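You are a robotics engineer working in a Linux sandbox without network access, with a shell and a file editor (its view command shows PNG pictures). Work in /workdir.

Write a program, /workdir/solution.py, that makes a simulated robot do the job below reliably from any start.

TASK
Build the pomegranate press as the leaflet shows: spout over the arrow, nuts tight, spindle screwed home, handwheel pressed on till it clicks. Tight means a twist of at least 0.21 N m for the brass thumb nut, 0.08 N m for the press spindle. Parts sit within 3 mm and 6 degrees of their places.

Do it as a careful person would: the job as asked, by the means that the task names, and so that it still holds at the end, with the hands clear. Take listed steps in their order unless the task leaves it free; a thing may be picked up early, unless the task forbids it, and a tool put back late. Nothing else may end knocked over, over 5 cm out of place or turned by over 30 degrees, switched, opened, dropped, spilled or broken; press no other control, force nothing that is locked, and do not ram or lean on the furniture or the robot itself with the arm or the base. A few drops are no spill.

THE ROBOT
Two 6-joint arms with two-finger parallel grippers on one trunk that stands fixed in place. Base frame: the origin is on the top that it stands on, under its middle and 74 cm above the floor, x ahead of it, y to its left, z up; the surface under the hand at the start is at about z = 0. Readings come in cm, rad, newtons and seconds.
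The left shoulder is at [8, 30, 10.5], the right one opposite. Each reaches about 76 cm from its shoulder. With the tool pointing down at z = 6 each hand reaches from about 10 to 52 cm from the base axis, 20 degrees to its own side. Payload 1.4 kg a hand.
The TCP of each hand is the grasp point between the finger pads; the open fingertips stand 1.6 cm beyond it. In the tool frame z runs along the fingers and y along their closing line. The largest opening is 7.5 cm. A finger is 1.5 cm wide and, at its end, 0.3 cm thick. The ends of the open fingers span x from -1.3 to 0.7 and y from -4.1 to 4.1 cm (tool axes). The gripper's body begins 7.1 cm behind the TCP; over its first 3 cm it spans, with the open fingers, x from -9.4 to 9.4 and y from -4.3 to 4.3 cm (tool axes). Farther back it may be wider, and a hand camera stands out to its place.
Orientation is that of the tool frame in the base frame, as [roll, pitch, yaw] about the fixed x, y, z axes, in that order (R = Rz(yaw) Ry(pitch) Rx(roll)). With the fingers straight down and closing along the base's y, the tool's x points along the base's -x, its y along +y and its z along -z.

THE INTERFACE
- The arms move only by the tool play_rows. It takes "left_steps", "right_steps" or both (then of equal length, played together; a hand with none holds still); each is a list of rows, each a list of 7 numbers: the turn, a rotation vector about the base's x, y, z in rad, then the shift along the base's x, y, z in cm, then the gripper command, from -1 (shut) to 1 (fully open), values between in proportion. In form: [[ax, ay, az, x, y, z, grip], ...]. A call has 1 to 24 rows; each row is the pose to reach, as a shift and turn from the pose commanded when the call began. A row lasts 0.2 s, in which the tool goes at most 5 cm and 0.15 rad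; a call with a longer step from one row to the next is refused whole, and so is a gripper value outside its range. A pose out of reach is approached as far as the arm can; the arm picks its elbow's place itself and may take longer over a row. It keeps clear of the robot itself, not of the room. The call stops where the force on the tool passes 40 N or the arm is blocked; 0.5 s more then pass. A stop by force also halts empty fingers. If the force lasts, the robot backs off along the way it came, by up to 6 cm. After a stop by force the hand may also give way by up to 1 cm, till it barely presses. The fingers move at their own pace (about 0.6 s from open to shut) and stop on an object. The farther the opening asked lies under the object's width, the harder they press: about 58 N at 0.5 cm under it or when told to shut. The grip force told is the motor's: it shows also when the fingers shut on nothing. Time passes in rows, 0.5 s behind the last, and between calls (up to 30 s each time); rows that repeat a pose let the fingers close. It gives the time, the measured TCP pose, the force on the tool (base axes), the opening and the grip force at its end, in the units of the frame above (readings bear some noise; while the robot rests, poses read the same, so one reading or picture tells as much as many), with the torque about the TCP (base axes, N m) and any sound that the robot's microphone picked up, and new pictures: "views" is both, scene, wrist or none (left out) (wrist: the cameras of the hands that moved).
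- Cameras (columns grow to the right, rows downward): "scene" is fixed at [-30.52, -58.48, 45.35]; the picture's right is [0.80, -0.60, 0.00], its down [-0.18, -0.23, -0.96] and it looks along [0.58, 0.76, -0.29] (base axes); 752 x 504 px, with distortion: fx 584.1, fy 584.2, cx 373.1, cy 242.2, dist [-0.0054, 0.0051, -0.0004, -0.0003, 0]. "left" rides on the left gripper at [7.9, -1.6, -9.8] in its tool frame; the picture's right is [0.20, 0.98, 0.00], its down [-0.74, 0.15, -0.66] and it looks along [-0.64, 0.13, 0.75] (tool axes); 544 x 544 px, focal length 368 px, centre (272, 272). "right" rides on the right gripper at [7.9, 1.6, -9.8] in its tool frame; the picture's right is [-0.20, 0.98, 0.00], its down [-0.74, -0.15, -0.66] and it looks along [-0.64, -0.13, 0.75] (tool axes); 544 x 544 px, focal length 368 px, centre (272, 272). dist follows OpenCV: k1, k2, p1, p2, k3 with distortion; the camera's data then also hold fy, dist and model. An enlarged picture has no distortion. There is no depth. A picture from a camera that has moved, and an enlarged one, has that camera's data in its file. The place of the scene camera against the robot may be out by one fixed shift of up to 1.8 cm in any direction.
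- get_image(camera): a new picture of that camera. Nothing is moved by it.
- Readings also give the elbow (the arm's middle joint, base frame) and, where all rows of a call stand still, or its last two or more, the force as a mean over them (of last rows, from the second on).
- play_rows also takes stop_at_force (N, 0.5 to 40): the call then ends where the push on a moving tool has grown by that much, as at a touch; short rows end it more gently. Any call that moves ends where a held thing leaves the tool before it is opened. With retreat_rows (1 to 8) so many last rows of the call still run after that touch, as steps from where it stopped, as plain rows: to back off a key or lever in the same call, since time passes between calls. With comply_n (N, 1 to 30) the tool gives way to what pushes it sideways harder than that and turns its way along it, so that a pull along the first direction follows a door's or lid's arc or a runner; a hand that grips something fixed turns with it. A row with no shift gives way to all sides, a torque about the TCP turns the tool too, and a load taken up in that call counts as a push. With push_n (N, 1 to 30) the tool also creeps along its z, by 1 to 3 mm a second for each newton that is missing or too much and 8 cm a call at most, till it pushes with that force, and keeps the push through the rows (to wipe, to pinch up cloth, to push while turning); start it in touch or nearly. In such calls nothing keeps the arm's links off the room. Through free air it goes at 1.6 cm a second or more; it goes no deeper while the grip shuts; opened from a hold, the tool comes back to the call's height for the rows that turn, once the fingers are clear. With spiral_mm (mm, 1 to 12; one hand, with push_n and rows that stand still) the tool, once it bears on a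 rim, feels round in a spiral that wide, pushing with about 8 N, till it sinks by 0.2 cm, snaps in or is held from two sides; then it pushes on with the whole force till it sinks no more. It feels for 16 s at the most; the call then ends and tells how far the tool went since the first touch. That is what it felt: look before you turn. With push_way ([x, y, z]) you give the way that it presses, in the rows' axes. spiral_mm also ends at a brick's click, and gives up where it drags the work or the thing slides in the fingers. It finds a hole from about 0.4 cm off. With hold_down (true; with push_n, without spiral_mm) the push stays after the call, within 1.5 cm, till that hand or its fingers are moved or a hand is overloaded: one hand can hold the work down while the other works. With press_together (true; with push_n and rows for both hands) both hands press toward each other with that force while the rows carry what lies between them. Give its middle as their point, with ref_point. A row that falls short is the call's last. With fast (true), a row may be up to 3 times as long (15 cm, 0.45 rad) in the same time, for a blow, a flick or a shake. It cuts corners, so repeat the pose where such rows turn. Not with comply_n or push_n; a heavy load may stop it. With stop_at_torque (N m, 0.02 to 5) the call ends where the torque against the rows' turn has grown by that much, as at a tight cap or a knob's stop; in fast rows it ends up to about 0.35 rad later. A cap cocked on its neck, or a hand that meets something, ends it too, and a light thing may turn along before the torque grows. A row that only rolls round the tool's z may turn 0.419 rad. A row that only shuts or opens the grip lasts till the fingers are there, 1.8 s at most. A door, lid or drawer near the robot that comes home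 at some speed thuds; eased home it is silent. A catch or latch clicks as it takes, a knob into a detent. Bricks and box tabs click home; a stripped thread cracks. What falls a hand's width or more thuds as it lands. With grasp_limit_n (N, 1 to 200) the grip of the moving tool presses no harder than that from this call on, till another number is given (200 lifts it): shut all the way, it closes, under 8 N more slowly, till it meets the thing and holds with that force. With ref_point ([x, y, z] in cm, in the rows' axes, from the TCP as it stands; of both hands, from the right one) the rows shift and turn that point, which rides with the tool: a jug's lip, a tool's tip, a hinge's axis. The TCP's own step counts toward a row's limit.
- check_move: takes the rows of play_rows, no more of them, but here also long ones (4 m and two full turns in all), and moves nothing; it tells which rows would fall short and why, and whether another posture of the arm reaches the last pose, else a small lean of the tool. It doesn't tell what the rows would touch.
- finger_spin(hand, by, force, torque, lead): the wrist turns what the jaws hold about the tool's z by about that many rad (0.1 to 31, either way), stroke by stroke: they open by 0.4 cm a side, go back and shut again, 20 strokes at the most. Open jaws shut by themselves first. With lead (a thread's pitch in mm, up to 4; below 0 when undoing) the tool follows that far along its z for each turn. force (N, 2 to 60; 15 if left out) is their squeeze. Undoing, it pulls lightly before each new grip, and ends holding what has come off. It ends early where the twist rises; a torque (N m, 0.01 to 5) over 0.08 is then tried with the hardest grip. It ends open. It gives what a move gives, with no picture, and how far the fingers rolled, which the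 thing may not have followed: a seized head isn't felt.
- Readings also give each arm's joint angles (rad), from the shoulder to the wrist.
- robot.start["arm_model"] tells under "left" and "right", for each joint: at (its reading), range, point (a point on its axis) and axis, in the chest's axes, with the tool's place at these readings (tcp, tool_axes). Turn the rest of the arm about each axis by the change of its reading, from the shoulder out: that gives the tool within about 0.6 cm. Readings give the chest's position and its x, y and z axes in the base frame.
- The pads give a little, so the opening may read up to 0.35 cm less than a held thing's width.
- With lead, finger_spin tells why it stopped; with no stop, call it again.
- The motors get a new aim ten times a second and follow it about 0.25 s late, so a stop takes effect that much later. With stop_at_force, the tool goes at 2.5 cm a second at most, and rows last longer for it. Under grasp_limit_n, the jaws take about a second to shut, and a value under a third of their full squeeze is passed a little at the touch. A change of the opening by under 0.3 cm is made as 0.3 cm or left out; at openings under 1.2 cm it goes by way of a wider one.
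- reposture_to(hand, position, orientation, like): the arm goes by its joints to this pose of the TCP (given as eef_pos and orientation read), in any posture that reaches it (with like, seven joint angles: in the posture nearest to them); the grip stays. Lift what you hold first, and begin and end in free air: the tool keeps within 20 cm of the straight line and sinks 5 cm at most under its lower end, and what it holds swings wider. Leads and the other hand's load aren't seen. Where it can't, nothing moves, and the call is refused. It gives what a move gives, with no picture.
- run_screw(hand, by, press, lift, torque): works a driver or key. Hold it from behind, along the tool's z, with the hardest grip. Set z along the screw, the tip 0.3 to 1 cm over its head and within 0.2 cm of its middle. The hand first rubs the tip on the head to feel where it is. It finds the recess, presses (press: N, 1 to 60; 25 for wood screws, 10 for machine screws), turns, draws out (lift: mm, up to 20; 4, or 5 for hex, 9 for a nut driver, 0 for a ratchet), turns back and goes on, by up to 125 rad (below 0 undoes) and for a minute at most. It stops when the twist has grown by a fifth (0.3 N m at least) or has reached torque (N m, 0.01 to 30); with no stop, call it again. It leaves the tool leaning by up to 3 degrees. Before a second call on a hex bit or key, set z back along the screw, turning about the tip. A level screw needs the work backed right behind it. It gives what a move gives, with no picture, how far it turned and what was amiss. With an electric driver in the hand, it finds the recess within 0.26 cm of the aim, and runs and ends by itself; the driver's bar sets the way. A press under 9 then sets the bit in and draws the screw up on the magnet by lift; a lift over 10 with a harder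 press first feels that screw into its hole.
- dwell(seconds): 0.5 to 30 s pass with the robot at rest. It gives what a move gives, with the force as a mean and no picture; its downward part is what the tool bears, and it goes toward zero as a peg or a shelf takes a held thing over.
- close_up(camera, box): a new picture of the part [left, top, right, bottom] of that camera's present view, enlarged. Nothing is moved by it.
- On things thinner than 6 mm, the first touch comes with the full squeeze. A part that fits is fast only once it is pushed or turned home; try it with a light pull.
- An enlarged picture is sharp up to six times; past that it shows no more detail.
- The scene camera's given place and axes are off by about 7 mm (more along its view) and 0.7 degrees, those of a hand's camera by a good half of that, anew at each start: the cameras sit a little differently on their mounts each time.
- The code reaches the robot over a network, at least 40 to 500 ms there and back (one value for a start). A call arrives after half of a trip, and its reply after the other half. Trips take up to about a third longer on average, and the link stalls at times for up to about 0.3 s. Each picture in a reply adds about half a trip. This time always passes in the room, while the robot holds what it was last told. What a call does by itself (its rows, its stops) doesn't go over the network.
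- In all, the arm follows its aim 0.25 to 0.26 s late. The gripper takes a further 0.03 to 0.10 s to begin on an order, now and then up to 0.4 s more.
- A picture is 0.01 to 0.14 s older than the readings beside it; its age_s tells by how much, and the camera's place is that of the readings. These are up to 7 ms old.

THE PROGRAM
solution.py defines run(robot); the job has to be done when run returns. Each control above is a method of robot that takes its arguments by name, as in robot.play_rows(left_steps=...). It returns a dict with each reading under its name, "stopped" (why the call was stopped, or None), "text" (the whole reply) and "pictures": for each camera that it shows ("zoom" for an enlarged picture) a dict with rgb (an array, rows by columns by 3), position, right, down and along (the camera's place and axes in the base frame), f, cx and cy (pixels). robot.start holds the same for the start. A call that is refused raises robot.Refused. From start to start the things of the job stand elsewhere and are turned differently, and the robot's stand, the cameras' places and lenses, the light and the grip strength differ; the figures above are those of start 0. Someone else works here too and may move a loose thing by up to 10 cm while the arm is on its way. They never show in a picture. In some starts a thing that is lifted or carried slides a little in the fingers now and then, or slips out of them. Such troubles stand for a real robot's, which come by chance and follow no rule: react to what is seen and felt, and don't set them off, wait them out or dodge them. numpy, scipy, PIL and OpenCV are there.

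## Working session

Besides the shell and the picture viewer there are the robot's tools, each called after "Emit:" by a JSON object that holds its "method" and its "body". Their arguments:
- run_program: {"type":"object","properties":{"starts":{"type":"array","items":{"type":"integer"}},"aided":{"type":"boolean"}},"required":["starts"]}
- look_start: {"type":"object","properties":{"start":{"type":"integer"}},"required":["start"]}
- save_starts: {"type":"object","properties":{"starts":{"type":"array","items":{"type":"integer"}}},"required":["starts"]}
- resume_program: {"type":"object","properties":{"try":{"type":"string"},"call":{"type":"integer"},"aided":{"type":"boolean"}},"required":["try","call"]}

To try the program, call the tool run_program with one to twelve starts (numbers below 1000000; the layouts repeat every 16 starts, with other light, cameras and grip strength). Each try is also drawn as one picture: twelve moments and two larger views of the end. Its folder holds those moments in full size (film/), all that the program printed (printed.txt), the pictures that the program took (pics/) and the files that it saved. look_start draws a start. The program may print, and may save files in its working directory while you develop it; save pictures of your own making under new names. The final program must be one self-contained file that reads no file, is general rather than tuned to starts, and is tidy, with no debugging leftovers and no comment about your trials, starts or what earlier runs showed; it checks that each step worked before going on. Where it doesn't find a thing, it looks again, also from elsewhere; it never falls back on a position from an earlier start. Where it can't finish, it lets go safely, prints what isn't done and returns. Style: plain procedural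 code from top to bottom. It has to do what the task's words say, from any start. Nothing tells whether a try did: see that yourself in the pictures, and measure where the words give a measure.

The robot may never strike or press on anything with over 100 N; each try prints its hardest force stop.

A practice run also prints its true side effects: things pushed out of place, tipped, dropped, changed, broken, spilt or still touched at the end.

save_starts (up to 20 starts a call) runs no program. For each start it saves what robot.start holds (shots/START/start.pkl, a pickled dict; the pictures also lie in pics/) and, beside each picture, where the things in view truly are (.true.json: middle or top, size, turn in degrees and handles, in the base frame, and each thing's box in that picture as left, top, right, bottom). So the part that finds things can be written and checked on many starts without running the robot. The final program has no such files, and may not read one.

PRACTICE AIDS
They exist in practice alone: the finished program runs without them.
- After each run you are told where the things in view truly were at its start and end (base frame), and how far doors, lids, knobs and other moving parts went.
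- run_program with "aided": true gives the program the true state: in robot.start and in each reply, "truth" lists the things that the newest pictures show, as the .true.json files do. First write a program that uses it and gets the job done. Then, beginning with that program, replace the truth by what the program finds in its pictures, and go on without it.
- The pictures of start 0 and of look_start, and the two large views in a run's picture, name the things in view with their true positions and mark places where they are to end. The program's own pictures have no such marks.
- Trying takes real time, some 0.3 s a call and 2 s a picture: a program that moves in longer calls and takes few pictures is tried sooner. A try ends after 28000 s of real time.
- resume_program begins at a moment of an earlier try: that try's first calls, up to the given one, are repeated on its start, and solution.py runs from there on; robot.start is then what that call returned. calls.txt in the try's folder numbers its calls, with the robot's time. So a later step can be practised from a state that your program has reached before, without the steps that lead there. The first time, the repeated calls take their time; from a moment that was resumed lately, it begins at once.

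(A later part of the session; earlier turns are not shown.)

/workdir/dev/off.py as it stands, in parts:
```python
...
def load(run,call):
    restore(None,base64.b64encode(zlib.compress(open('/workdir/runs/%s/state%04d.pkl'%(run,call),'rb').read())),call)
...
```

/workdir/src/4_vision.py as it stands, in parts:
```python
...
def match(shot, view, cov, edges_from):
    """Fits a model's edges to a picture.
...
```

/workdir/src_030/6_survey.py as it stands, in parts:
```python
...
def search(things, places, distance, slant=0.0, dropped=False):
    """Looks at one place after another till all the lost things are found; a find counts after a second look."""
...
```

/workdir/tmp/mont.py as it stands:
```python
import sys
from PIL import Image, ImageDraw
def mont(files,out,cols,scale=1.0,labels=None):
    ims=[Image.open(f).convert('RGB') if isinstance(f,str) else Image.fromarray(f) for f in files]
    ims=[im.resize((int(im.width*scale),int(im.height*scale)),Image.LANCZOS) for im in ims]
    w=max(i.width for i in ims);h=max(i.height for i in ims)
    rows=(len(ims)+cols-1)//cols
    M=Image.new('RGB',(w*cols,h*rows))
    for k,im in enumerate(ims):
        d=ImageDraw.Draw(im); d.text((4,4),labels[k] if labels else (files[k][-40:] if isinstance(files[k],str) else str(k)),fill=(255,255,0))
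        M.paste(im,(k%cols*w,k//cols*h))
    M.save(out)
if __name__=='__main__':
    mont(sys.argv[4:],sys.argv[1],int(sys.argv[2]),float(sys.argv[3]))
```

```bash
cd /workdir; grep "TROUBLE\|STOP\|press \|RESULT" runs/031_start138/notes.txt | grep -v "torque grew" | sed 's/; the commanded pose is now the measured one//' | cut -c1-165 | sed -n '10,80p'
```

```text
462: RESULT stave [-0.37  0.45 -0.11] [-0.04 -0.02 -0.03] T[26.9, 5.0, 8.6] y-45.0 t0 T[30.0, 8.1, 5.3] y-180.0 t0
506: RESULT hoop [0.56 0.14 0.  ] [0.13 0.05 0.08] T[30.0, 8.1, 11.8] y-168.0 t0 T[30.0, 8.1, 5.3] y-178.0 t0
536: RESULT plunger [ 0.17 -0.76 -0.  ] [-0.33  0.01  0.16] T[29.9, 8.2, 10.4] y168.0 t0 T[30.0, 8.1, 5.3] y-178.0 t0
536: TROUBLE the plunger does not sit in its place T[29.9, 8.2, 10.4] y168.0 t0 
540: press 1 [30.54  7.26  0.  ] -91.23
542: press 2 [30.54  7.24  0.  ] -91.22
579: RESULT plunger [ 0.02 -0.7   0.  ] [-0.34  0.03  0.18] T[29.8, 8.2, 10.4] y-162.0 t0 T[30.0, 8.1, 5.3] y-178.0 t0
579: TROUBLE the plunger does not sit in its place T[29.8, 8.2, 10.4] y-162.0 t0 
582: press 1 [30.65  7.14 -0.  ] -91.26
584: press 2 [30.57  7.18 -0.  ] -91.26
621: RESULT plunger [ 0.03 -0.87  0.  ] [-0.19 -0.15  0.08] T[29.9, 8.1, 10.4] y139.0 t0 T[30.0, 8.1, 5.3] y-178.0 t0
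624: press 1 [30.55  7.12 -0.  ] -91.18
627: press 2 [30.55  7.14 -0.  ] -91.18
718: TROUBLE the bar does not go into its place T[30.2, 7.3, 20.4] y-90.0 t0 
737: press 1 [30.57  7.09 -0.  ] -91.22
740: press 2 [30.55  7.12 -0.  ] -91.23
773: RESULT bar [0.27 0.94 0.35] [ 0.   -0.02  0.11] T[30.0, 7.9, 16.8] y-90.0 t0 
811: RESULT washer [-0.17 -0.77  0.  ] [-0.06  0.05  0.16] T[29.9, 17.2, 17.8] y-53.0 t0 
847: RESULT washer [-0.12 -1.76 -0.  ] [-0.04  0.06  0.14] T[30.0, -1.2, 17.8] y-45.0 t0 
879: RESULT nut [-0.01 -0.88 -0.  ] [-0.04  0.09  0.04] T[30.0, 17.2, 19.6] y-36.0 t0 
1001: RESULT nut [-0.03 -0.02 -0.  ] [ 0.04 -0.05 -0.  ] T[30.0, 17.2, 18.9] y-41.0 t0 
1006: TROUBLE the nut is not where it was T[15.5, -29.5, 1.0] y58.0 t0 
1009: press 1 [30.7   7.54 -0.01] -91.68
1012: press 2 [30.72  7.49 -0.01] -91.64
1061: RESULT nut [ 0.06  0.67 -0.  ] [ 0.01 -0.03  0.08] T[30.0, -1.2, 19.6] y38.0 t0 
1204: RESULT nut [ 0.21 -0.66 -0.  ] [0.   0.   0.07] T[30.0, -1.2, 18.9] y28.0 t0 
1272: RESULT spindle [-0.41  0.99 -0.  ] [-0.02 -0.02 -0.02]  T[30.0, 7.9, 16.8] y-90.0 t0
1311: TROUBLE the spindle is not to be seen between the fingers  
1314: press 1 [30.63  7.21  0.  ] -91.17
1318: press 2 [30.59  7.25  0.  ] -91.19
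1344: TROUBLE the spindle is not to be seen between the fingers  
1347: press 1 [30.38  7.15  0.  ] -91.22
1352: press 2 [30.56  7.56  0.  ] -91.17
1427: TROUBLE the spindle is not to be found  
1429: press 1 [30.53  7.19  0.  ] -91.22
1431: press 2 [30.55  7.15  0.  ] -91.11
1517: TROUBLE the spindle is not to be found  
1519: press 1 [30.61  7.26  0.  ] -91.32
1521: press 2 [30.58  7.23  0.  ] -91.31
1536: STOP play_rows stopped in row 4 (right hand): the force on the tool passed its limit at 40 N (the readings are from after the stop)
1536: TROUBLE the arm was stopped on its way  
1539: press 0 [30.58  7.28  0.  ] -91.27
1540: STOP play_rows stopped in row 8 (right hand): the force on the tool passed its limit at 42 N (the readings are from after the stop)
1540: TROUBLE the arm was stopped on its way  
1543: press 0 [30.58  7.28  0.  ] -91.27
1544: STOP play_rows stopped in row 9 (right hand): the force on the tool passed its limit at 48 N (the readings are from after the stop)
1544: TROUBLE the arm was stopped on its way  
1547: press 0 [30.58  7.28  0.01] -91.27
1549: press 0 [28.76  8.75  0.  ] -99.34
1551: press 0 [28.86  8.84  0.01] -99.97
1553: press 0 [28.84  8.72  0.01] -99.63
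1555: press 0 [29.    8.79  0.01] -101.60
1556: STOP play_rows stopped in row 7 (right hand): the force on the tool passed its limit at 40 N (the readings are from after the stop)
1556: TROUBLE the arm was stopped on its way  
```

```bash
cd /workdir; tmp/N 031_start138 1240 1560 175 | grep -v "fingers right\|fingers left\|line up" | sed 's/; the commanded pose is now the measured one//' | head -75
```

```text
1240: spiral [-0.32  6.4  -0.  ] [-0.62 -0.05 -0.16]  F[0.7, -2.5, -1.9] M[0.03, 0.0, -0.03] w2.68
1255: sink 0.10 [-1.07  0.51 -0.  ] [-0.12 -0.14  0.71]  F[0.5, -0.4, 1.7] M[-0.09, 0.12, 0.06] w2.68
1256: SAYS the right tool went since the first touch [-0.15, 0.27, -0.06]
1257: spiral [-2.43  7.01 -0.  ] [-0.66 -0.58  2.05]  F[0.9, 0.1, -0.3] M[-0.01, 0.0, 0.02] w2.68
1267: sink 0.10 [-0.36  0.45 -0.  ] [-0.01 -0.1   0.28]  F[0.2, -0.4, 0.1] M[0.06, 0.02, 0.01] w2.68
1268: sink 0.30 [-0.5   0.29 -0.  ] [-0.09 -0.15 -0.15]  F[-1.0, 2.1, 2.9] M[-0.02, 0.17, 0.03] w2.68
1269: sink 0 [-0.58  0.3   0.  ] [-0.   -0.21  0.04]  F[1.3, 0.0, -2.0] M[0.06, -0.06, -0.04] w2.68
1272: RESULT spindle [-0.41  0.99 -0.  ] [-0.02 -0.02 -0.02]  T[30.0, 7.9, 16.8] y-90.0 t0
1272: turning 0 [ 0.   -1.05  0.   -0.53  0.    5.28] 5.00
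1283: before grip [-0.   -0.    0.   -0.06  0.02 -0.07]
1289: stroke 2232.00 15.77 room 65.00 -60.00 turned 125.14 False  F[-5.8, -4.0, -0.9] M[0.2, 0.02, 0.05] w2.74
1294: stroke 2250.20 15.74 room 65.00 -60.00 turned 124.93 False  F[-4.1, -2.3, 0.3] M[0.03, 0.13, 0.03] w2.75
1299: stroke 2267.50 15.67 room 65.00 -60.00 turned 124.87 False  F[-3.5, -3.1, -1.2] M[0.14, 0.07, 0.01] w2.74
1305: stroke 2285.10 15.61 room 65.00 -60.00 turned 124.49 False  F[-3.2, -2.7, 0.0] M[0.1, 0.08, 0.05] w2.75
1311: TROUBLE the spindle is not to be seen between the fingers  
1314: press 1 [30.63  7.21  0.  ] -91.17
1318: press 2 [30.59  7.25  0.  ] -91.19
1320: turning 1 [ 0.   -1.05  0.   -0.53  0.    5.28] 5.00
1328: before grip [ 0.   -0.01 -0.    0.01  0.08  0.05]
1333: stroke 2344.70 15.53 room 65.00 -65.00 turned 129.13 False  F[0.3, -10.6, -0.1] M[0.03, 0.12, 0.07] w2.75
1338: stroke 2361.90 15.46 room 65.00 -70.00 turned 135.26 False  F[0.9, -10.1, -0.5] M[0.08, 0.11, 0.1] w2.75
1344: TROUBLE the spindle is not to be seen between the fingers  
1347: press 1 [30.38  7.15  0.  ] -91.22
1352: press 2 [30.56  7.56  0.  ] -91.17
1354: detect spindle 0.55 False [35.63 23.31  4.56]
1366: detect spindle 0.57 True [24.6   9.26  6.62]
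1383: detect spindle 0.57 False [ 27.66 -19.31   2.36]
1385: detect spindle 0.51 False [ 45.71 -36.96   4.88]
1415: detect spindle 0.54 False [ 27.34 -13.98   2.28]
1427: TROUBLE the spindle is not to be found  
1429: press 1 [30.53  7.19  0.  ] -91.22
1431: press 2 [30.55  7.15  0.  ] -91.11
1473: detect spindle 0.56 False [ 27.33 -15.23   2.29]
1475: detect spindle 0.60 False [29.   13.29  6.59]
1479: detect spindle 0.51 False [31.81 13.59  6.6 ]
1481: detect spindle 0.54 False [25.79 12.07  6.07]
1499: detect spindle 0.51 False [ 45.39 -37.37   2.31]
1501: detect spindle 0.69 False [ 45.09 -36.66   4.89]
1503: detect spindle 0.50 False [ 45.4  -36.86   2.32]
1517: TROUBLE the spindle is not to be found  
1519: press 1 [30.61  7.26  0.  ] -91.32
1521: press 2 [30.58  7.23  0.  ] -91.31
1536: STOP play_rows stopped in row 4 (right hand): the force on the tool passed its limit at 40 N (the readings are from after the stop); the commanded pose is now the measur
1536: TROUBLE the arm was stopped on its way  
1539: press 0 [30.58  7.28  0.  ] -91.27
1540: STOP play_rows stopped in row 8 (right hand): the force on the tool passed its limit at 42 N (the readings are from after the stop); the commanded pose is now the measur
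1540: TROUBLE the arm was stopped on its way  
1543: press 0 [30.58  7.28  0.  ] -91.27
1544: STOP play_rows stopped in row 9 (right hand): the force on the tool passed its limit at 48 N (the readings are from after the stop); the commanded pose is now the measur
1544: TROUBLE the arm was stopped on its way  
1547: press 0 [30.58  7.28  0.01] -91.27
1549: press 0 [28.76  8.75  0.  ] -99.34
1551: press 0 [28.86  8.84  0.01] -99.97
1553: press 0 [28.84  8.72  0.01] -99.63
1555: press 0 [29.    8.79  0.01] -101.60
1556: STOP play_rows stopped in row 7 (right hand): the force on the tool passed its limit at 40 N (the readings are from after the stop); the commanded pose is now the measur
1556: TROUBLE the arm was stopped on its way  
```

```bash
cd /workdir; ls runs/031_start138/v1[23]*.jpg | sed 's/.*v//; s/.jpg//' | tr '\n' ' '; ls runs/031_start138/state* | sed 's/.*state//; s/.pkl//' | tr '\n' ' '
```

```text
1202 1204 1208 1210 1215 1218 1221 1225 1228 1233 1237 1244 1249 1254 1263 1266 1272 1277 1279 1282 1286 1292 1297 1302 1308 1310 1314 1318 1320 1323 1325 1328 1331 1336 1341 1343 1347 1352 1354 1358 1361 1364 1366 1368 1370 1372 1374 1376 1378 1380 1383 1385 1387 1389 1392 1394 1396 1398 0056 0093 0122 0150 0199 0238 0276 0316 0360 0418 0462 0506 0536 0579 0621 0718 0773 0811 0847 0879 1001 1006 1061 1204 1272 1311 1344 1427 1517 1536 1540 1544 1556 1558 
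```

```bash
cd /workdir; R=runs/031_start138; python tmp/mont.py tmp/m.png 4 0.7 $R/v1272.jpg $R/v1282.jpg $R/v1297.jpg $R/v1308.jpg $R/v1310.jpg $R/v1320.jpg $R/v1336.jpg $R/v1343.jpg; grep -E "^(1266|1272|1277|1279|1282|1286|1292|1297|1302|1308|1310|1320|1323|1325|1328|1331|1336|1341|1343): fits" $R/notes.txt | cut -c1-260
```

```text
1266: fits base:0.88/38/2.8 bar:0.95/108/1.3 rack:0.71/15/1.2 hoop:0.88/13/0.8 plung:0.94/18/0.6 wheel:0.87/69/1.2 nut:0.93/68/0.6 nut:0.94/78/0.4 washe:1.00/16/0.2 washe:0.94/21/0.3 spind:0.90/80/0.7
1272: fits !base:0.75/12/0.9 bar:0.99/68/0.8 rack:0.82/11/0.5 hoop:1.00/22/1.8 plung:0.95/20/1.4 wheel:0.90/69/1.7 nut:0.93/72/0.7 nut:0.93/51/1.3 washe:0.98/14/0.5 spind:0.87/64/0.6
1277: fits bar:0.93/167/1.8 nut:0.73/77/1.7 washe:0.64/23/1.2 spind:0.82/93/2.2
1279: fits base:1.00/19/0.6 bar:0.92/200/3.0 block:0.92/41/3.6 !hoop:0.21/24/0.6 !plung:0.31/15/2.7 nut:0.65/70/1.4 !washe:0.54/20/1.1 spind:0.77/96/0.9
1282: fits base:0.91/34/2.3 bar:0.96/203/3.4 block:0.92/39/1.6 !hoop:0.25/112/4.2 !plung:0.40/34/4.8 nut:0.98/62/2.6 spind:0.67/92/1.3
1286: fits base:1.00/44/1.6 !bar:0.89/205/5.6 hoop:0.72/127/1.3 !plung:0.52/37/4.0 stave:0.88/11/1.3 stave:0.80/13/0.8 wheel:0.84/45/3.2 nut:1.00/17/3.3 nut:0.97/60/1.4 !washe:0.42/15/0.1 !spind:0.79/99/6.6
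1292: fits base:0.96/47/1.5 !bar:0.88/206/7.1 hoop:0.69/123/0.9 plung:0.62/37/2.1 stave:0.85/11/0.3 stave:0.86/12/0.3 wheel:0.89/45/0.6 nut:1.00/19/1.7 nut:0.95/60/1.4 !washe:0.50/14/0.5 spind:0.52/96/3.0
1297: fits base:0.94/49/0.9 !bar:0.92/201/6.2 hoop:0.69/131/0.6 plung:0.81/38/2.5 stave:0.89/12/0.3 stave:0.89/12/0.2 wheel:0.95/39/0.4 nut:1.00/20/1.4 nut:0.95/62/1.5 !washe:0.57/10/0.2 !spind:0.79/100/6.0
1302: fits base:0.98/47/1.2 !bar:0.91/196/6.3 hoop:0.71/131/1.8 plung:0.80/39/2.2 stave:0.88/12/0.2 stave:0.86/12/0.1 wheel:0.89/37/0.3 nut:1.00/18/0.8 nut:0.98/62/1.5 !spind:0.75/102/5.7
1308: fits base:1.00/49/1.1 !bar:0.92/185/6.5 hoop:0.68/131/0.6 plung:0.89/39/2.1 stave:0.85/12/0.3 stave:0.92/12/0.2 wheel:0.94/34/0.3 nut:1.00/18/1.6 nut:0.97/62/1.3 !spind:0.79/105/5.7
1310: fits base:1.00/49/0.6 !bar:0.93/188/5.7 hoop:0.70/132/0.4 plung:0.89/39/1.7 stave:0.80/12/0.2 stave:1.00/12/0.1 wheel:0.89/36/0.3 nut:1.00/19/1.6 nut:0.97/62/1.3 spind:0.77/106/4.6
1320: fits base:0.76/100/1.3 bar:0.94/117/1.0 rack:0.87/83/1.8 block:0.88/46/0.7 pan:0.82/78/0.9 floor:0.86/43/0.2 hoop:0.85/90/0.8 plung:0.95/44/2.0 nut:0.87/79/2.1 washe:0.97/22/0.7 spind:0.82/59/0.7
1323: fits bar:0.98/165/4.9 nut:0.81/77/1.3 washe:0.92/19/0.7 spind:0.85/90/2.0
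1325: fits base:0.96/24/1.2 bar:0.99/185/2.6 !hoop:0.09/12/0.4 nut:0.75/72/1.5 washe:0.77/17/0.7 spind:0.76/93/1.2
1328: fits base:1.00/31/1.3 bar:0.96/191/4.1 !hoop:0.23/115/3.5 plung:0.91/43/4.7 stave:0.95/14/1.5 wheel:0.92/13/0.7 nut:0.94/31/1.4 nut:0.93/60/0.9 spind:0.88/95/2.3
1331: fits base:0.94/28/1.0 bar:0.91/187/2.7 hoop:0.68/76/3.3 plung:0.77/25/1.2 nut:0.95/41/3.4 nut:0.96/56/1.4 washe:0.68/20/2.2 !washe:0.18/11/0.5 !spind:0.64/97/5.6
1336: fits base:1.00/26/0.3 bar:0.85/184/1.4 hoop:0.54/95/2.4 plung:0.98/38/1.3 stave:0.83/11/0.7 nut:0.97/40/2.0 nut:0.82/50/0.8 !washe:0.68/16/1.5 !washe:0.40/10/0.6 !spind:0.70/95/5.8
1341: fits base:1.00/27/0.2 bar:0.91/184/2.2 hoop:0.57/99/1.9 plung:0.94/40/1.1 stave:0.76/11/0.3 nut:0.97/39/1.2 nut:0.86/50/0.7 !washe:0.48/10/1.0 !washe:0.40/10/0.5 !spind:0.72/94/5.6
1343: fits base:0.96/26/0.3 bar:0.92/183/1.4 hoop:0.55/99/1.6 plung:0.98/32/1.1 !stave:0.71/11/0.3 nut:0.97/39/1.6 nut:0.80/50/0.8 !washe:0.49/10/1.2 !washe:0.40/10/0.6 spind:0.76/94/4.9
```

View /workdir/tmp/m.png

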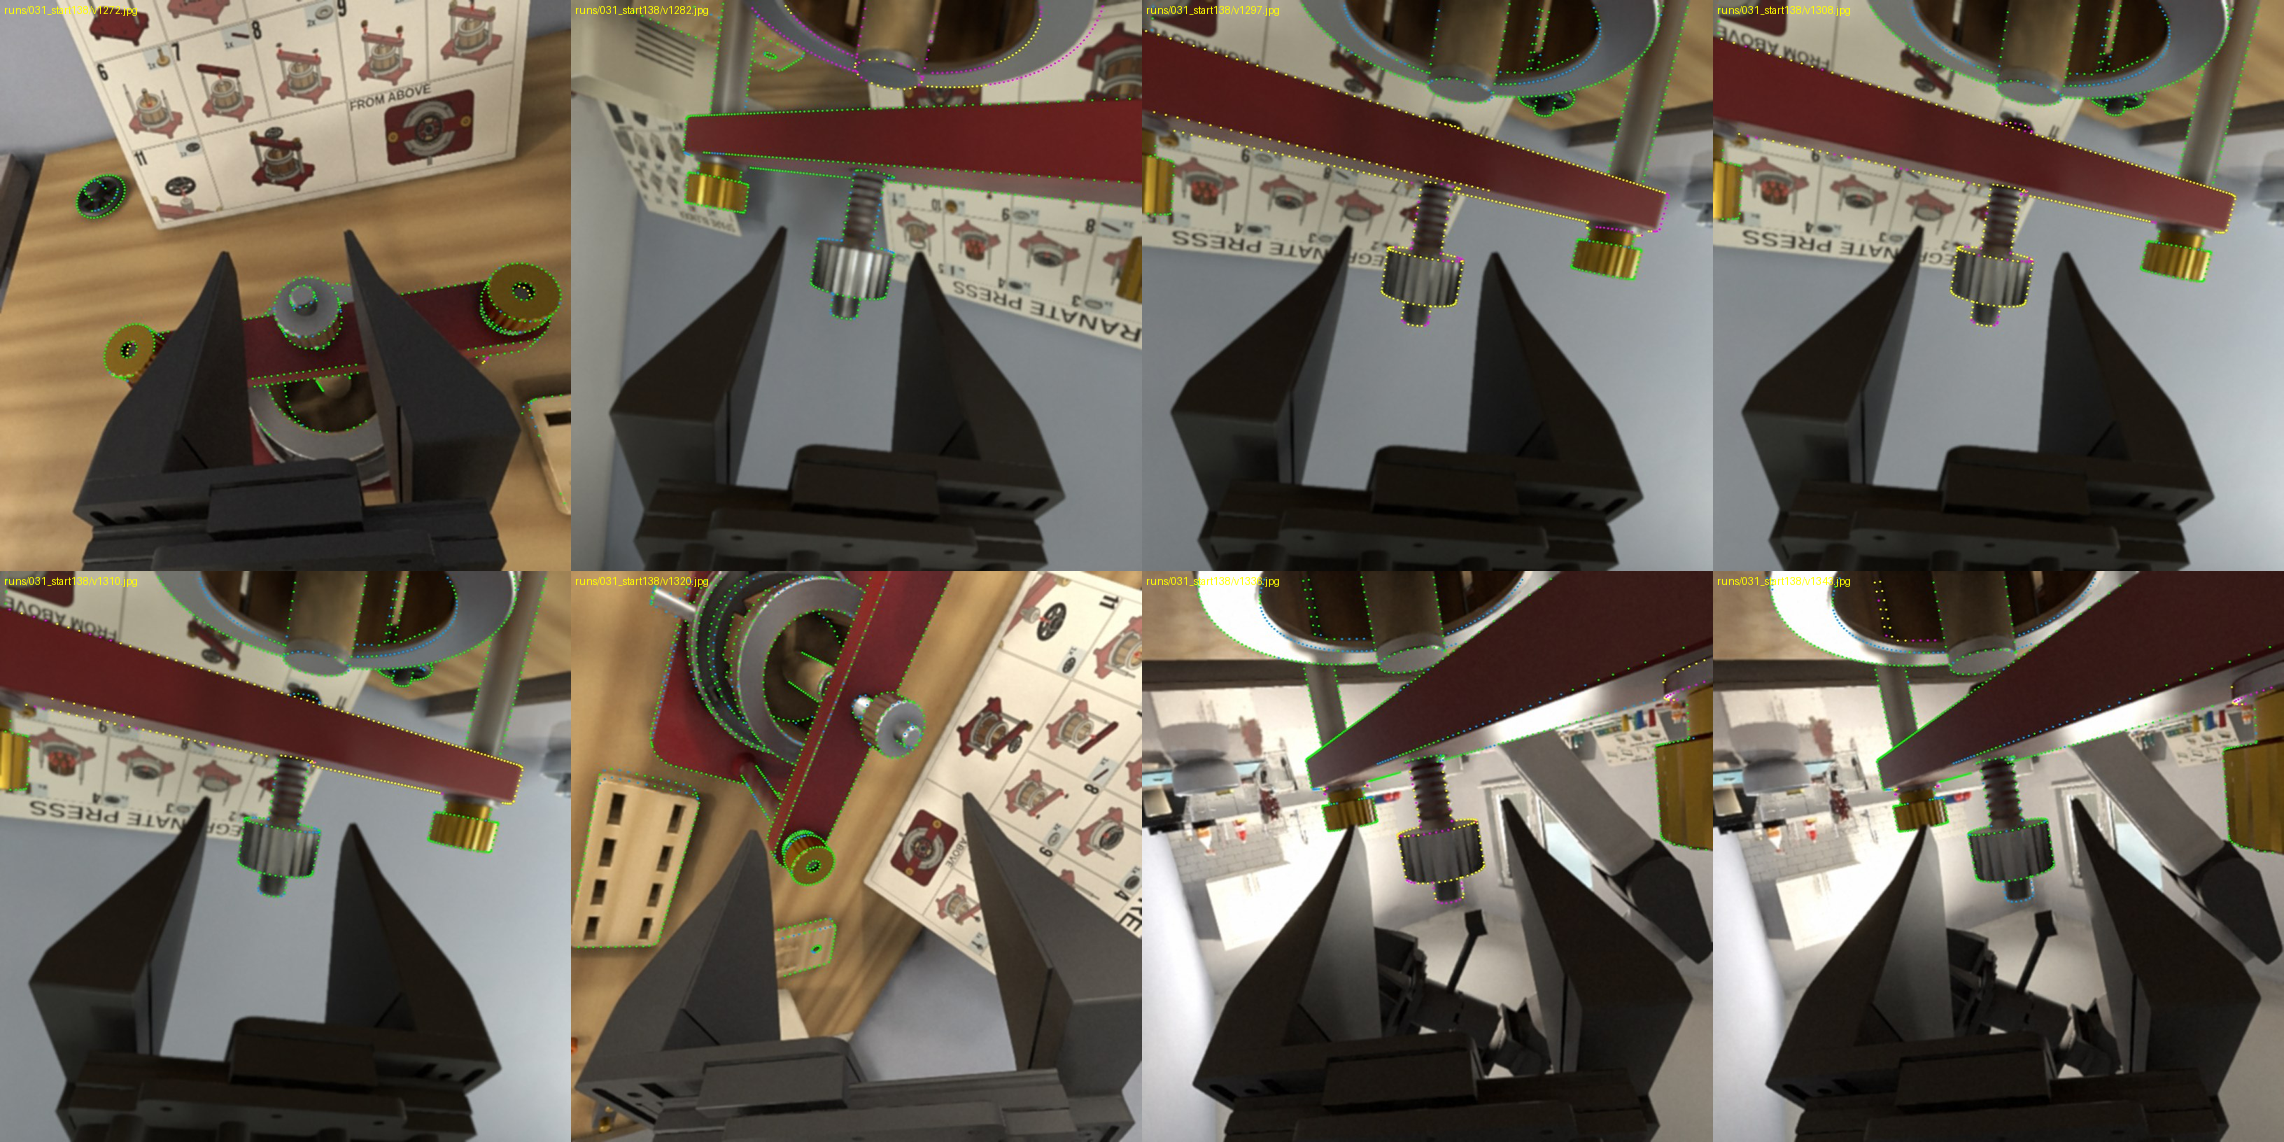

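```bash
cd /workdir; R=runs/031_start114; ls $R/film | tr '\n' ' '; ls $R/v0[56]*.jpg | sed 's/.*v//; s/.jpg//' | tail -12 | tr '\n' ' '; python tmp/mont.py tmp/m.png 3 0.75 $R/v0594.jpg $R/v0601.jpg $R/v0606.jpg $R/v0616.jpg $(ls $R/film/* | tail -2) 2>&1 | tail -1; grep -E "^(59[4-9]|6[0-2][0-9]):" $R/notes.txt | grep -v "settle\|DUMP\|TROUBLE\|line up" | cut -c1-220 | head -24
```

```text
00_0s.png 01_33s.png 02_89s.png 03_122s.png 04_181s.png 05_228s.png 06_327s.png 07_405s.png 08_567s.png 09_708s.png 10_921s.png 11_1015s.png 0567 0569 0575 0578 0581 0584 0589 0594 0601 0606 0611 0616 594: fits base:0.95/57/1.5 bar:0.96/156/1.9 wheel:1.00/16/0.6 washe:0.92/44/0.4
595: sink 0.10 [-0.01 -1.6   0.  ] [ 0.22 -0.06  0.95] T[30.2, 17.6, 19.8] y-12.0 t1 F[2.3, 5.6, 5.4] M[-0.13, 0.0, -0.04] w2.12
596: STOP play_rows stopped in row 2 (right hand): it sank and bears again, or is held from two sides; the commanded pose is now the measured one
596: SAYS the right tool went since the first touch [0.54, 1.14, -1.39]
597: spiral [ 0.2  -9.17 -0.  ] [1.61 0.02 0.18] T[30.8, 18.8, 18.5] y-10.0 t5 F[-1.1, -2.8, -1.5] M[0.07, -0.06, -0.01] w2.12
601: fits rack:1.00/110/1.6 block:0.93/89/2.0 nut:0.82/91/1.0 washe:0.70/39/0.9 !washe:0.43/44/0.8
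606: fits rack:0.97/113/1.2 block:0.79/103/1.9 nut:0.81/86/1.3 washe:0.80/40/1.6
611: fits rack:0.98/111/4.2 block:0.73/96/2.8 nut:0.79/86/4.2 washe:0.88/49/1.5 washe:0.87/39/2.0
616: fits rack:0.96/113/4.7 block:0.74/96/2.9 nut:0.84/86/4.0 washe:0.90/50/1.7 washe:0.78/36/0.8
617: STOP play_rows stopped in row 4 (right hand): the force on the tool passed its limit at 46 N (the readings are from after the stop); the commanded pose is now the measured one
```

View /workdir/tmp/m.png

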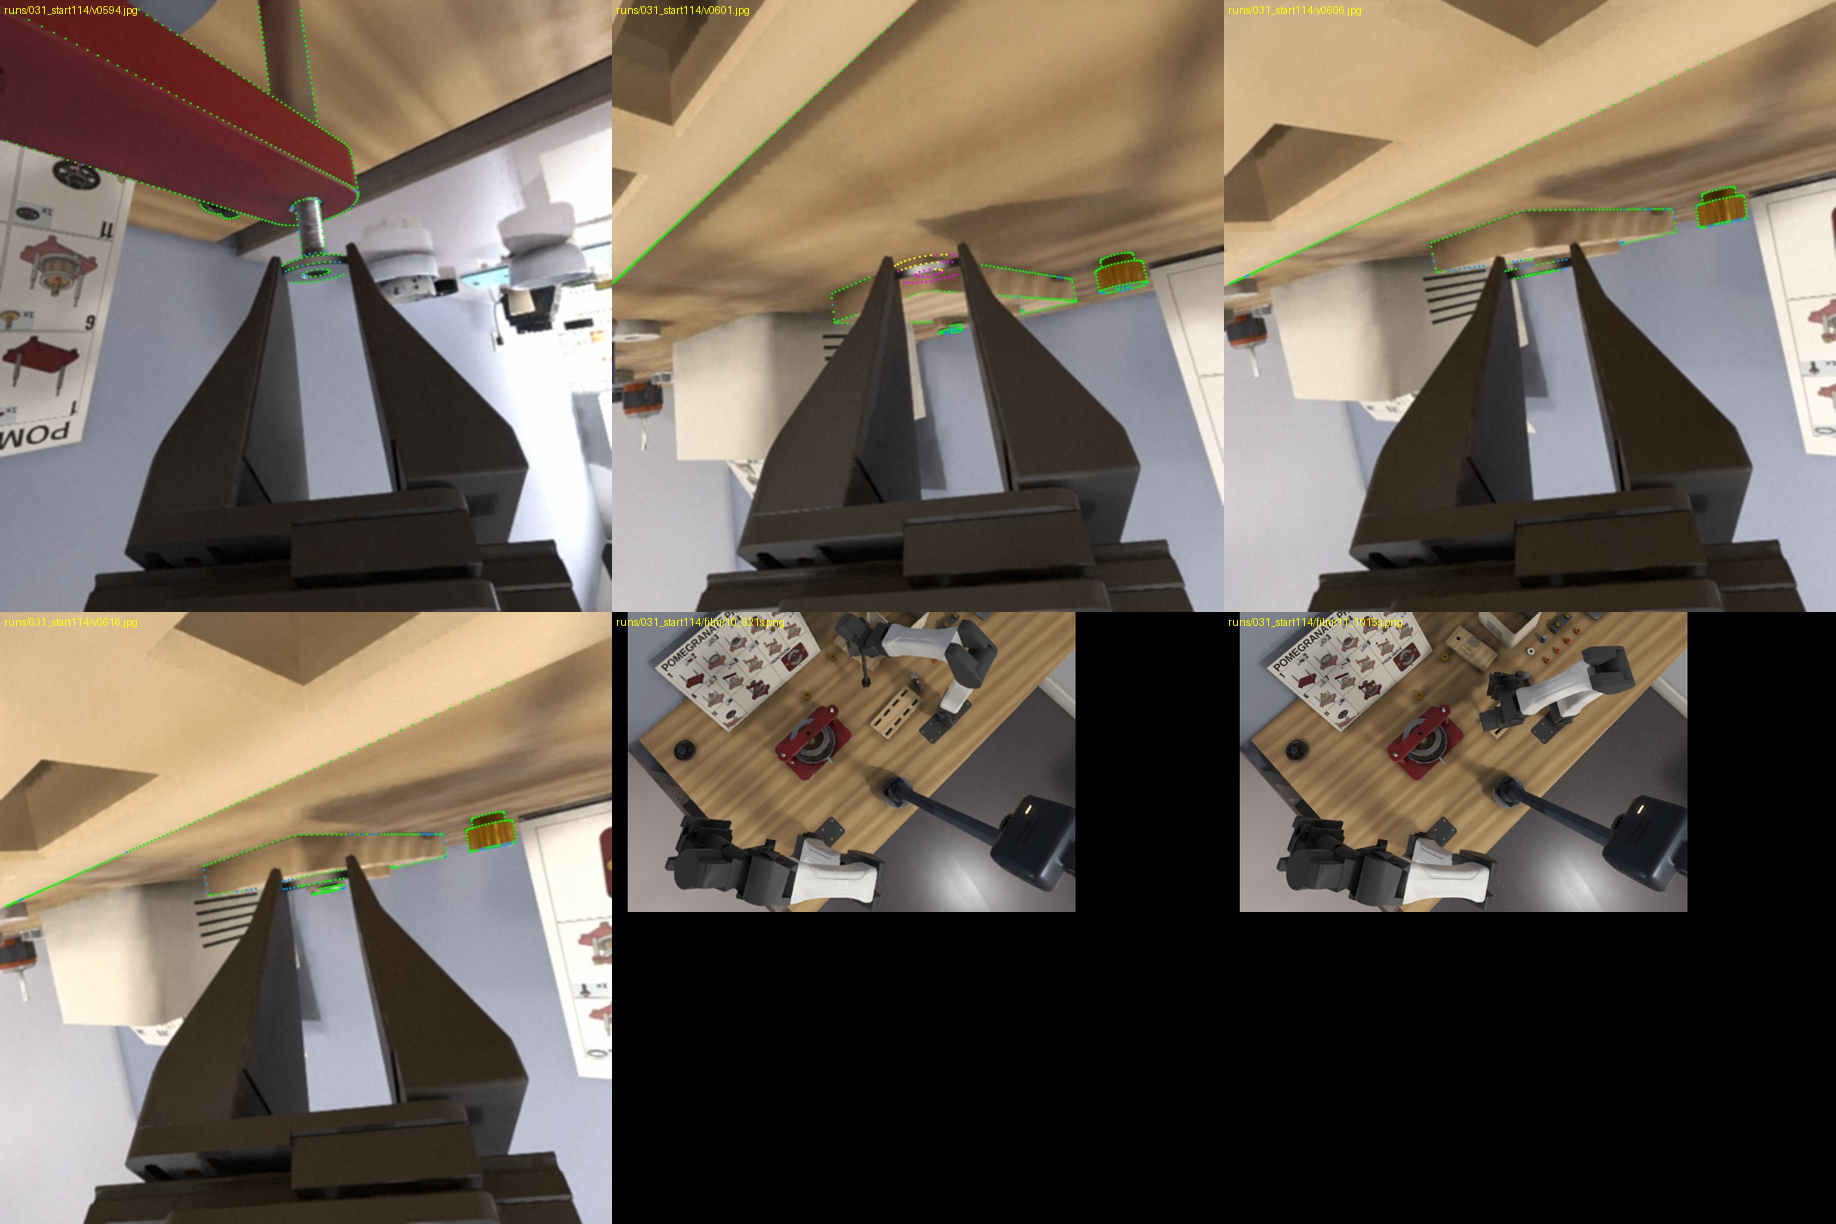

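```bash
cd /workdir; grep -E "^(60[1-9]|61[0-9]):" runs/031_start114/notes.txt | grep "settle" | cut -c1-170 | sed -n '1,20p'; cat > tmp/c4.py <<'EOF'
import re,glob,numpy as np
rows=[]
for d in sorted(glob.glob('/workdir/runs/029_*')+glob.glob('/workdir/runs/03[01]_*')):
    L=open(d+'/notes.txt').read().splitlines(); cur=None
    for i,l in enumerate(L):
        m=re.match(r'\d+: plan (\w+) (\d) ([\d.]+) .*grasp \[\s*\S+\s+(\S+).*\] (False)?',l)
        if m: cur=dict(kind=m[1],side=m[2],cost=m[3],pitch=float(m[4]),ev=[],direct=bool(m[5]),at=l.split(':')[0])
        if cur and cur['kind']=='washer' and cur['direct']:
            t=re.search(r'T\[(\S+), (\S+), (\S+)\]',l)
            if 'line up' in l and t: cur['T']=np.array(t.groups(),float); cur['e']=np.array(re.findall(r'\[([^\]]*)\]',l)[1].split(),float)
            m=re.match(r'\d+: (sink 0.10|spiral) \[[^\]]*\] \[([^\]]*)\]',l)
            if m: cur['ev'].append((m[1][:2],float(m[2].split()[2]),cur.get('T')))
            if 'RESULT washer' in l or 'TROUBLE' in l:
                if cur['ev'] and (cur['ev'][0][1]>0.3 or cur['side']=='1'):
                    P=np.array(t.groups(),float) if t and 'RESULT' in l else None
                    sh=np.array([6,30 if cur['side']=='0' else -30]); 
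                    def al(T):
                        if P is None or T is None: return ''
                        u=(P[:2]-sh)/np.linalg.norm(P[:2]-sh); e=T[:2]-P[:2]; return '(%.2f,%.2f)'%(e@u,e[0]*u[1]-e[1]*u[0])
                    print(d[-12:],cur['at'],'LR'[int(cur['side'])],cur['cost'],cur['pitch'],' '.join('%s %.2f%s'%(a,b,al(T) if a=='si' else '') for a,b,T in cur['ev']))
                elif cur['ev']: rows.append(cur['pitch'])
                cur=None
print(len(rows),np.unique(np.round(rows,1),return_counts=True))
EOF
python tmp/c4.py
```

```text
601:   settle [-0.12  0.02 -0.09] 14.05 [-0.06  0.33 -0.14  0.31  0.25  0.09] [0.17 0.51 0.36 0.41 0.31 0.28]
602:   settle [0.01 0.18 0.39] 1.09 [ 0.13  0.54  0.64 -0.47  0.97  0.72] [0.23 0.56 0.4  0.46 0.35 0.32]
603:   settle [-0.    0.17  0.4 ] 0.83 [ 0.23  0.92  1.05 -1.    1.42  1.13] [0.25 0.64 0.42 0.49 0.37 0.34]
604:   settle [-0.02  0.21  0.49] 0.57 [ 0.17  1.25  1.44 -1.46  1.62  1.29] [0.24 0.68 0.44 0.51 0.38 0.35]
606:   settle [-0.34  0.24  0.57] 0.32 [ 0.15  1.58  1.74 -1.9   1.81  1.54] [0.25 0.71 0.46 0.53 0.39 0.36]
607:   settle [-0.18  0.35  0.2 ] 1.51 [ 0.09  1.71  2.24 -2.41  2.31  1.78] [0.28 0.72 0.48 0.56 0.08 0.21]
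608:   settle [-0.19  0.29  0.08] 1.63 [ 0.13  1.87  2.58 -2.88  2.73  2.05] [0.27 0.73 0.5  0.58 0.25 0.33]
609:   settle [-0.22  0.24  0.01] 1.49 [ 0.18  2.21  2.62 -3.    3.    2.3 ] [0.28 0.75 0.5  0.59 0.34 0.39]
611:   settle [-0.15  0.36  0.13] 2.24 [ 0.12  2.53  2.66 -3.    3.    2.56] [0.25 0.77 0.5  0.6  0.4  0.43]
612:   settle [-0.14  0.39  0.06] 2.19 [ 0.31  2.97  2.86 -3.    3.    3.  ] [0.31 0.79 0.52 0.56 0.45 0.47]
613:   settle [-0.19  0.4   0.04] 2.19 [ 0.46  3.    3.   -3.    3.    3.  ] [0.33 0.81 0.53 0.61 0.48 0.51]
614:   settle [-0.24  0.38  0.01] 2.19 [ 0.56  3.    3.   -3.    3.    3.  ] [0.34 0.83 0.54 0.65 0.51 0.54]
616:   settle [-0.16  0.34  1.  ] 2.32 [ 0.65  3.    3.   -3.    3.    3.  ] [0.35 0.85 0.55 0.68 0.54 0.56]
/029_start88 1143 L 3.77 -0.52 si 0.74(0.09,-0.05) sp -0.18
030_start101 612 L 4.97 -0.7 si 0.90(0.18,-0.09) sp -0.19
030_start105 587 R 5.17 -0.7 si 0.84(0.09,-0.05) sp 0.09
030_start105 630 R 3.40 -0.35 si 0.10(-0.06,-0.08)
030_start106 622 R 5.32 -0.7 si 0.91 sp 1.32 si 0.92 sp -0.41 si 0.99 sp 0.82 si 0.46 sp 0.94
030_start110 636 L 3.96 -0.52 si 0.88(0.27,-0.13) sp 1.46 si 0.97(0.50,-0.12) sp 1.35 si 0.08(0.05,-0.13)
/030_start69 568 L 4.91 -0.7 si 0.75(0.04,0.09) sp -0.19
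/030_start72 988 L 3.73 -0.52 si 0.40(-0.06,0.08) sp -0.13
/030_start98 632 R 5.27 -0.7 si 0.83(0.22,-0.00) sp 1.39 si 0.90(0.49,0.09) sp 1.49 si 0.77(-0.22,0.00) sp -0.15
/030_start98 689 R 3.33 -0.35 si -0.14(-0.06,-0.08)
031_start114 563 R 5.29 -0.7 si 0.95 sp 0.18
031_start119 536 L 3.42 0.52 si 0.45(-0.07,-0.12) sp 0.22
031_start121 612 R 5.13 -0.7 si 1.08(0.18,-0.09) sp 1.55 si 1.09(0.58,0.04) sp 1.58 si 0.98(0.22,-0.00) sp 0.03
031_start121 681 R 3.53 -0.35 si -0.13(0.00,0.00)
031_start122 636 R 5.11 -0.7 si 0.87 sp 0.06
031_start122 749 R 3.31 -0.35 si 0.10(0.08,-0.06)
031_start138 773 R 5.06 -0.7 si 0.72(-0.22,0.00) sp 0.07
031_start138 811 R 3.75 -0.35 si -0.07(0.00,0.00)
45 (array([-0.5, -0.4,  0.5,  0.7]), array([ 7, 31,  6,  1]))
```

```bash
cd /workdir; cat > tmp/c5.py <<'EOF'
import re,glob,numpy as np
M=[];leads=[]
for d in sorted(glob.glob('/workdir/runs/03[01]_*')):
    L=open(d+'/notes.txt').read().splitlines(); run=[]; kind=''
    for l in L+['0: x']:
        m=re.match(r'(\d+):   settle \[([^\]]*)\] (\S+) \[([^\]]*)\]',l)
        if ' plan ' in l or 'turning' in l: kind=l.split()[1:3]
        if m and (not run or int(m[1])==run[-1][0]+1) and len(run)<4: run.append((int(m[1]),np.array(m[2].split(),float),float(m[3]),np.array(m[4].split(),float))); continue
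        if len(run)==4:
            e=np.linalg.norm(run[3][1]); dl=np.abs(run[3][3]-run[0][3]).max(); M.append((e,dl))
            if e>0.3 or dl>1.2: print(d[-12:],run[0][0],kind,[round(np.linalg.norm(r[1]),2) for r in run],run[3][1],'dlead %.2f'%dl,'max %.1f'%np.abs(run[3][3]).max())
        if run: leads.append(np.abs(run[-1][3]).max())
        run=[(int(m[1]),np.array(m[2].split(),float),float(m[3]),np.array(m[4].split(),float))] if m else []
M=np.array(M); print(len(M),len(leads),np.percentile(M,[50,90,99],axis=0).T,np.percentile(leads,[50,90,99,99.9]))
EOF
python tmp/c5.py | cut -c1-170 | tail -40; python - <<'EOF'
import json,glob
for f in glob.glob('/workdir/shots/*/pics/*.true.json')[:6]:
    for t in (lambda j: j if isinstance(j,list) else j.get('things',[]))(json.load(open(f))):
        if 'washer' in str(t.get('name')): print(t.get('size')); break
EOF
```

```text
031_start115 149 ['plan', 'floor'] [np.float64(0.77), np.float64(0.78), np.float64(0.82), np.float64(0.78)] [ 0.64  0.21 -0.39] dlead 1.33 max 1.7
031_start115 181 ['plan', 'stave'] [np.float64(0.37), np.float64(0.22), np.float64(0.31), np.float64(0.7)] [-0.02 -0.44  0.54] dlead 0.29 max 0.5
031_start115 620 ['plan', 'nut'] [np.float64(1.66), np.float64(0.53), np.float64(0.5), np.float64(0.53)] [-0.05 -0.06  0.52] dlead 0.76 max 0.5
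031_start115 625 ['plan', 'nut'] [np.float64(0.38), np.float64(0.33), np.float64(0.33), np.float64(0.32)] [ 0.02 -0.04  0.32] dlead 0.35 max 1.0
031_start116 212 ['plan', 'stave'] [np.float64(1.28), np.float64(0.16), np.float64(0.11), np.float64(0.32)] [-0.13  0.24 -0.17] dlead 0.12 max 0.3
031_start116 681 ['plan', 'nut'] [np.float64(1.68), np.float64(0.37), np.float64(0.39), np.float64(0.38)] [0.01 0.02 0.38] dlead 1.16 max 0.9
031_start116 686 ['plan', 'nut'] [np.float64(0.41), np.float64(0.37), np.float64(0.36), np.float64(0.39)] [ 0.01 -0.09  0.38] dlead 1.16 max 2.5
031_start116 866 ['plan', 'nut'] [np.float64(1.77), np.float64(0.3), np.float64(0.36), np.float64(0.37)] [0.11 0.16 0.31] dlead 0.22 max 0.7
031_start116 1270 ['plan', 'wheel'] [np.float64(1.71), np.float64(0.34), np.float64(0.4), np.float64(0.58)] [0.03 0.17 0.55] dlead 0.42 max 0.3
031_start116 1275 ['plan', 'wheel'] [np.float64(0.27), np.float64(0.32), np.float64(0.36), np.float64(0.32)] [-0.13  0.07 -0.28] dlead 0.27 max 0.2
031_start118 125 ['plan', 'spindle'] [np.float64(1.78), np.float64(0.37), np.float64(0.3), np.float64(0.75)] [-0.29 -0.19 -0.67] dlead 0.70 max 0.2
031_start118 1111 ['plan', 'wheel'] [np.float64(0.14), np.float64(0.34), np.float64(0.51), np.float64(0.4)] [-0.06 -0.03 -0.39] dlead 0.37 max 0.3
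031_start119 171 ['plan', 'stave'] [np.float64(0.12), np.float64(0.1), np.float64(0.1), np.float64(0.4)] [-0.16  0.16 -0.33] dlead 0.11 max 0.3
031_start119 547 ['plan', 'washer'] [np.float64(1.66), np.float64(0.25), np.float64(0.27), np.float64(0.31)] [-0.14 -0.08  0.27] dlead 0.50 max 0.8
031_start119 771 ['plan', 'nut'] [np.float64(1.47), np.float64(0.4), np.float64(0.49), np.float64(0.37)] [-0.02 -0.07 -0.36] dlead 0.41 max 0.5
031_start119 776 ['plan', 'nut'] [np.float64(0.47), np.float64(0.5), np.float64(0.56), np.float64(0.42)] [ 0.06 -0.22  0.35] dlead 0.31 max 0.3
031_start119 926 ['plan', 'spindle'] [np.float64(0.39), np.float64(0.13), np.float64(0.28), np.float64(0.42)] [-0.41 -0.09  0.03] dlead 0.22 max 0.5
031_start119 940 ['plan', 'spindle'] [np.float64(1.43), np.float64(0.61), np.float64(1.26), np.float64(0.57)] [-0.02 -0.1   0.56] dlead 0.72 max 1.0
031_start119 982 ['plan', 'spindle'] [np.float64(2.53), np.float64(2.34), np.float64(2.11), np.float64(2.06)] [ 0.06  0.21 -2.05] dlead 1.68 max 2.3
031_start119 987 ['plan', 'spindle'] [np.float64(2.13), np.float64(2.13), np.float64(3.87), np.float64(2.53)] [-0.16 -0.44  2.49] dlead 0.76 max 2.0
031_start119 992 ['plan', 'spindle'] [np.float64(1.68), np.float64(1.68), np.float64(0.64), np.float64(0.49)] [-0.05  0.05  0.48] dlead 0.74 max 0.9
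031_start121 225 ['plan', 'stave'] [np.float64(1.29), np.float64(0.17), np.float64(0.16), np.float64(0.53)] [0.2  0.35 0.34] dlead 0.10 max 0.3
031_start121 242 ['plan', 'stave'] [np.float64(0.51), np.float64(0.22), np.float64(0.1), np.float64(0.31)] [-0.09 -0.23 -0.18] dlead 0.15 max 0.3
031_start121 311 ['plan', 'stave'] [np.float64(0.26), np.float64(0.2), np.float64(0.17), np.float64(0.45)] [-0.03  0.17 -0.42] dlead 0.21 max 0.4
031_start121 413 ['plan', 'stave'] [np.float64(1.14), np.float64(0.65), np.float64(0.73), np.float64(0.31)] [ 0.03 -0.   -0.31] dlead 0.67 max 0.7
031_start121 1007 ['turning', '1'] [np.float64(0.42), np.float64(0.54), np.float64(0.25), np.float64(0.39)] [-0.07  0.06  0.38] dlead 0.19 max 0.9
031_start122 220 ['plan', 'stave'] [np.float64(0.3), np.float64(0.3), np.float64(0.13), np.float64(0.39)] [ 0.3  -0.19  0.16] dlead 0.10 max 0.4
031_start122 225 ['plan', 'stave'] [np.float64(0.39), np.float64(0.11), np.float64(0.08), np.float64(0.42)] [ 0.19 -0.05  0.37] dlead 0.08 max 0.3
031_start122 659 ['plan', 'washer'] [np.float64(1.9), np.float64(1.02), np.float64(0.62), np.float64(0.53)] [-0.15  0.03  0.51] dlead 0.47 max 0.4
031_start122 711 ['plan', 'washer'] [np.float64(1.63), np.float64(0.49), np.float64(0.34), np.float64(0.34)] [ 0.03 -0.05  0.33] dlead 0.44 max 0.6
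031_start122 716 ['plan', 'washer'] [np.float64(0.44), np.float64(0.37), np.float64(0.37), np.float64(0.34)] [-0.07 -0.17  0.29] dlead 0.26 max 0.7
031_start122 826 ['plan', 'nut'] [np.float64(1.69), np.float64(0.44), np.float64(0.42), np.float64(0.41)] [-0.04 -0.05  0.41] dlead 1.02 max 1.1
031_start122 831 ['plan', 'nut'] [np.float64(0.49), np.float64(0.5), np.float64(0.48), np.float64(0.46)] [ 0.01 -0.04  0.46] dlead 1.20 max 2.7
031_start122 844 ['plan', 'nut'] [np.float64(1.92), np.float64(0.24), np.float64(0.36), np.float64(0.32)] [0.14 0.2  0.21] dlead 0.48 max 0.9
031_start123 624 ['plan', 'washer'] [np.float64(1.87), np.float64(0.2), np.float64(0.15), np.float64(0.32)] [-0.08  0.09 -0.3 ] dlead 0.32 max 0.1
031_start127 189 ['plan', 'stave'] [np.float64(1.57), np.float64(0.2), np.float64(0.17), np.float64(0.53)] [ 0.27 -0.29  0.35] dlead 0.15 max 0.3
031_start127 539 ['plan', 'washer'] [np.float64(0.38), np.float64(0.23), np.float64(0.14), np.float64(0.38)] [ 0.23 -0.08  0.29] dlead 0.42 max 0.8
031_start138 1038 ['plan', 'nut'] [np.float64(1.31), np.float64(0.22), np.float64(0.11), np.float64(0.33)] [-0.25 -0.12 -0.18] dlead 0.30 max 0.8
1022 5494 [[0.13747727 0.29879757 0.60505885]
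 [0.24       0.6        1.1558    ]] [0.29    0.65    1.3907  2.91619]
[2.4, 2.4, 0.3]
[2.4, 2.4, 0.3]
[2.4, 2.4, 0.3]
[2.4, 2.4, 0.3]
[2.4, 2.4, 0.3]
[2.4, 2.4, 0.3]
```

```bash
cd /workdir; grep -n "40 N\|limit at" runs/031_start115/notes.txt | cut -c1-160; c=$(grep "limit at" runs/031_start115/notes.txt | head -1 | cut -d: -f1); tmp/N 031_start115 $((c-14)) $((c+8)) 170; echo; tmp/N 031_start123 1020 1075 150 | grep -v STOP; grep -c stroke runs/031_*/notes.txt | sed 's/.*start//; s/.notes.txt//' | tr '\n' ' '
```

```text
188:148: STOP play_rows stopped in row 19 (left hand): the force on the tool passed its limit at 44 N (the readings are from after the stop); the commanded pose
136: line up [-0.29  0.73 -0.27] [-0.14  0.1   0.37] T[30.0, 27.7, 7.8] y-135.0 t1
141: line up [-0.34  0.53 -0.26] [-0.11  0.09  0.39] T[30.0, 27.7, 7.8] y-135.0 t0
146: line up [ 0.08  0.29 -0.12] [-0.14  0.11  0.18] T[30.0, 27.7, 7.8] y-135.0 t0
147: sink 0.10 [-1.32  0.99 -0.09] [-0.22 -0.18  1.11] T[30.2, 27.6, 7.8] y-135.0 t2 F[-9.1, 5.0, 23.3] M[-2.03, -1.5, -0.38] w2.37
148: STOP play_rows stopped in row 19 (left hand): the force on the tool passed its limit at 44 N (the readings are from after the stop); the commanded pose is now the me
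148: feel 0.25 [-0.19 -0.84  0.85] [ 0.19 -0.54  1.71] T[30.6, 28.1, 6.9] y-134.0 t2
154: line up [-0.04 -0.9  -0.6 ] [ 0.31 -0.37 -0.51] T[30.5, 28.1, 6.9] y-136.0 t1

1025: stroke 1882.30 18.06 room 70.00 -60.00 turned 18.87 stopped in row 11 (left hand): the torque grew by the amount asked; the commanded pose is no
1031: stroke 1889.50 18.07 room 70.00 -60.00 turned 2.21 stopped in row 3 (left hand): the torque grew by the amount asked; the commanded pose is now 
1037: stroke 1898.60 18.07 room 70.00 -60.00 turned 19.86 stopped in row 11 (left hand): the torque grew by the amount asked; the commanded pose is no
1043: stroke 1908.30 18.07 room 70.00 -60.00 turned 19.13 stopped in row 11 (left hand): the torque grew by the amount asked; the commanded pose is no
1047: TROUBLE the nut does not get tight T[30.0, 18.8, 18.9] y-92.0 t0 
1050: press 1 [29.49 27.56  0.05] -90.19
1052: press 2 [29.46 27.57  0.05] -90.16
1054: turning 0 [ 0.   -1.05  0.   -0.6   0.    1.5 ] 4.00
1062: before grip [ 0.   -0.   -0.01 -0.02  0.1  -0.05]
1068: stroke 1947.40 18.02 room 50.00 -60.00 turned 4.17 stopped in row 3 (left hand): the torque grew by the amount asked; the commanded pose is now 
1074: stroke 1955.90 18.02 room 50.00 -60.00 turned 14.50 stopped in row 9 (left hand): the torque grew by the amount asked; the commanded pose is now
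112:64 113:59 114:0 115:74 116:66 118:67 119:62 121:58 122:60 123:116 127:61 138:51 
```

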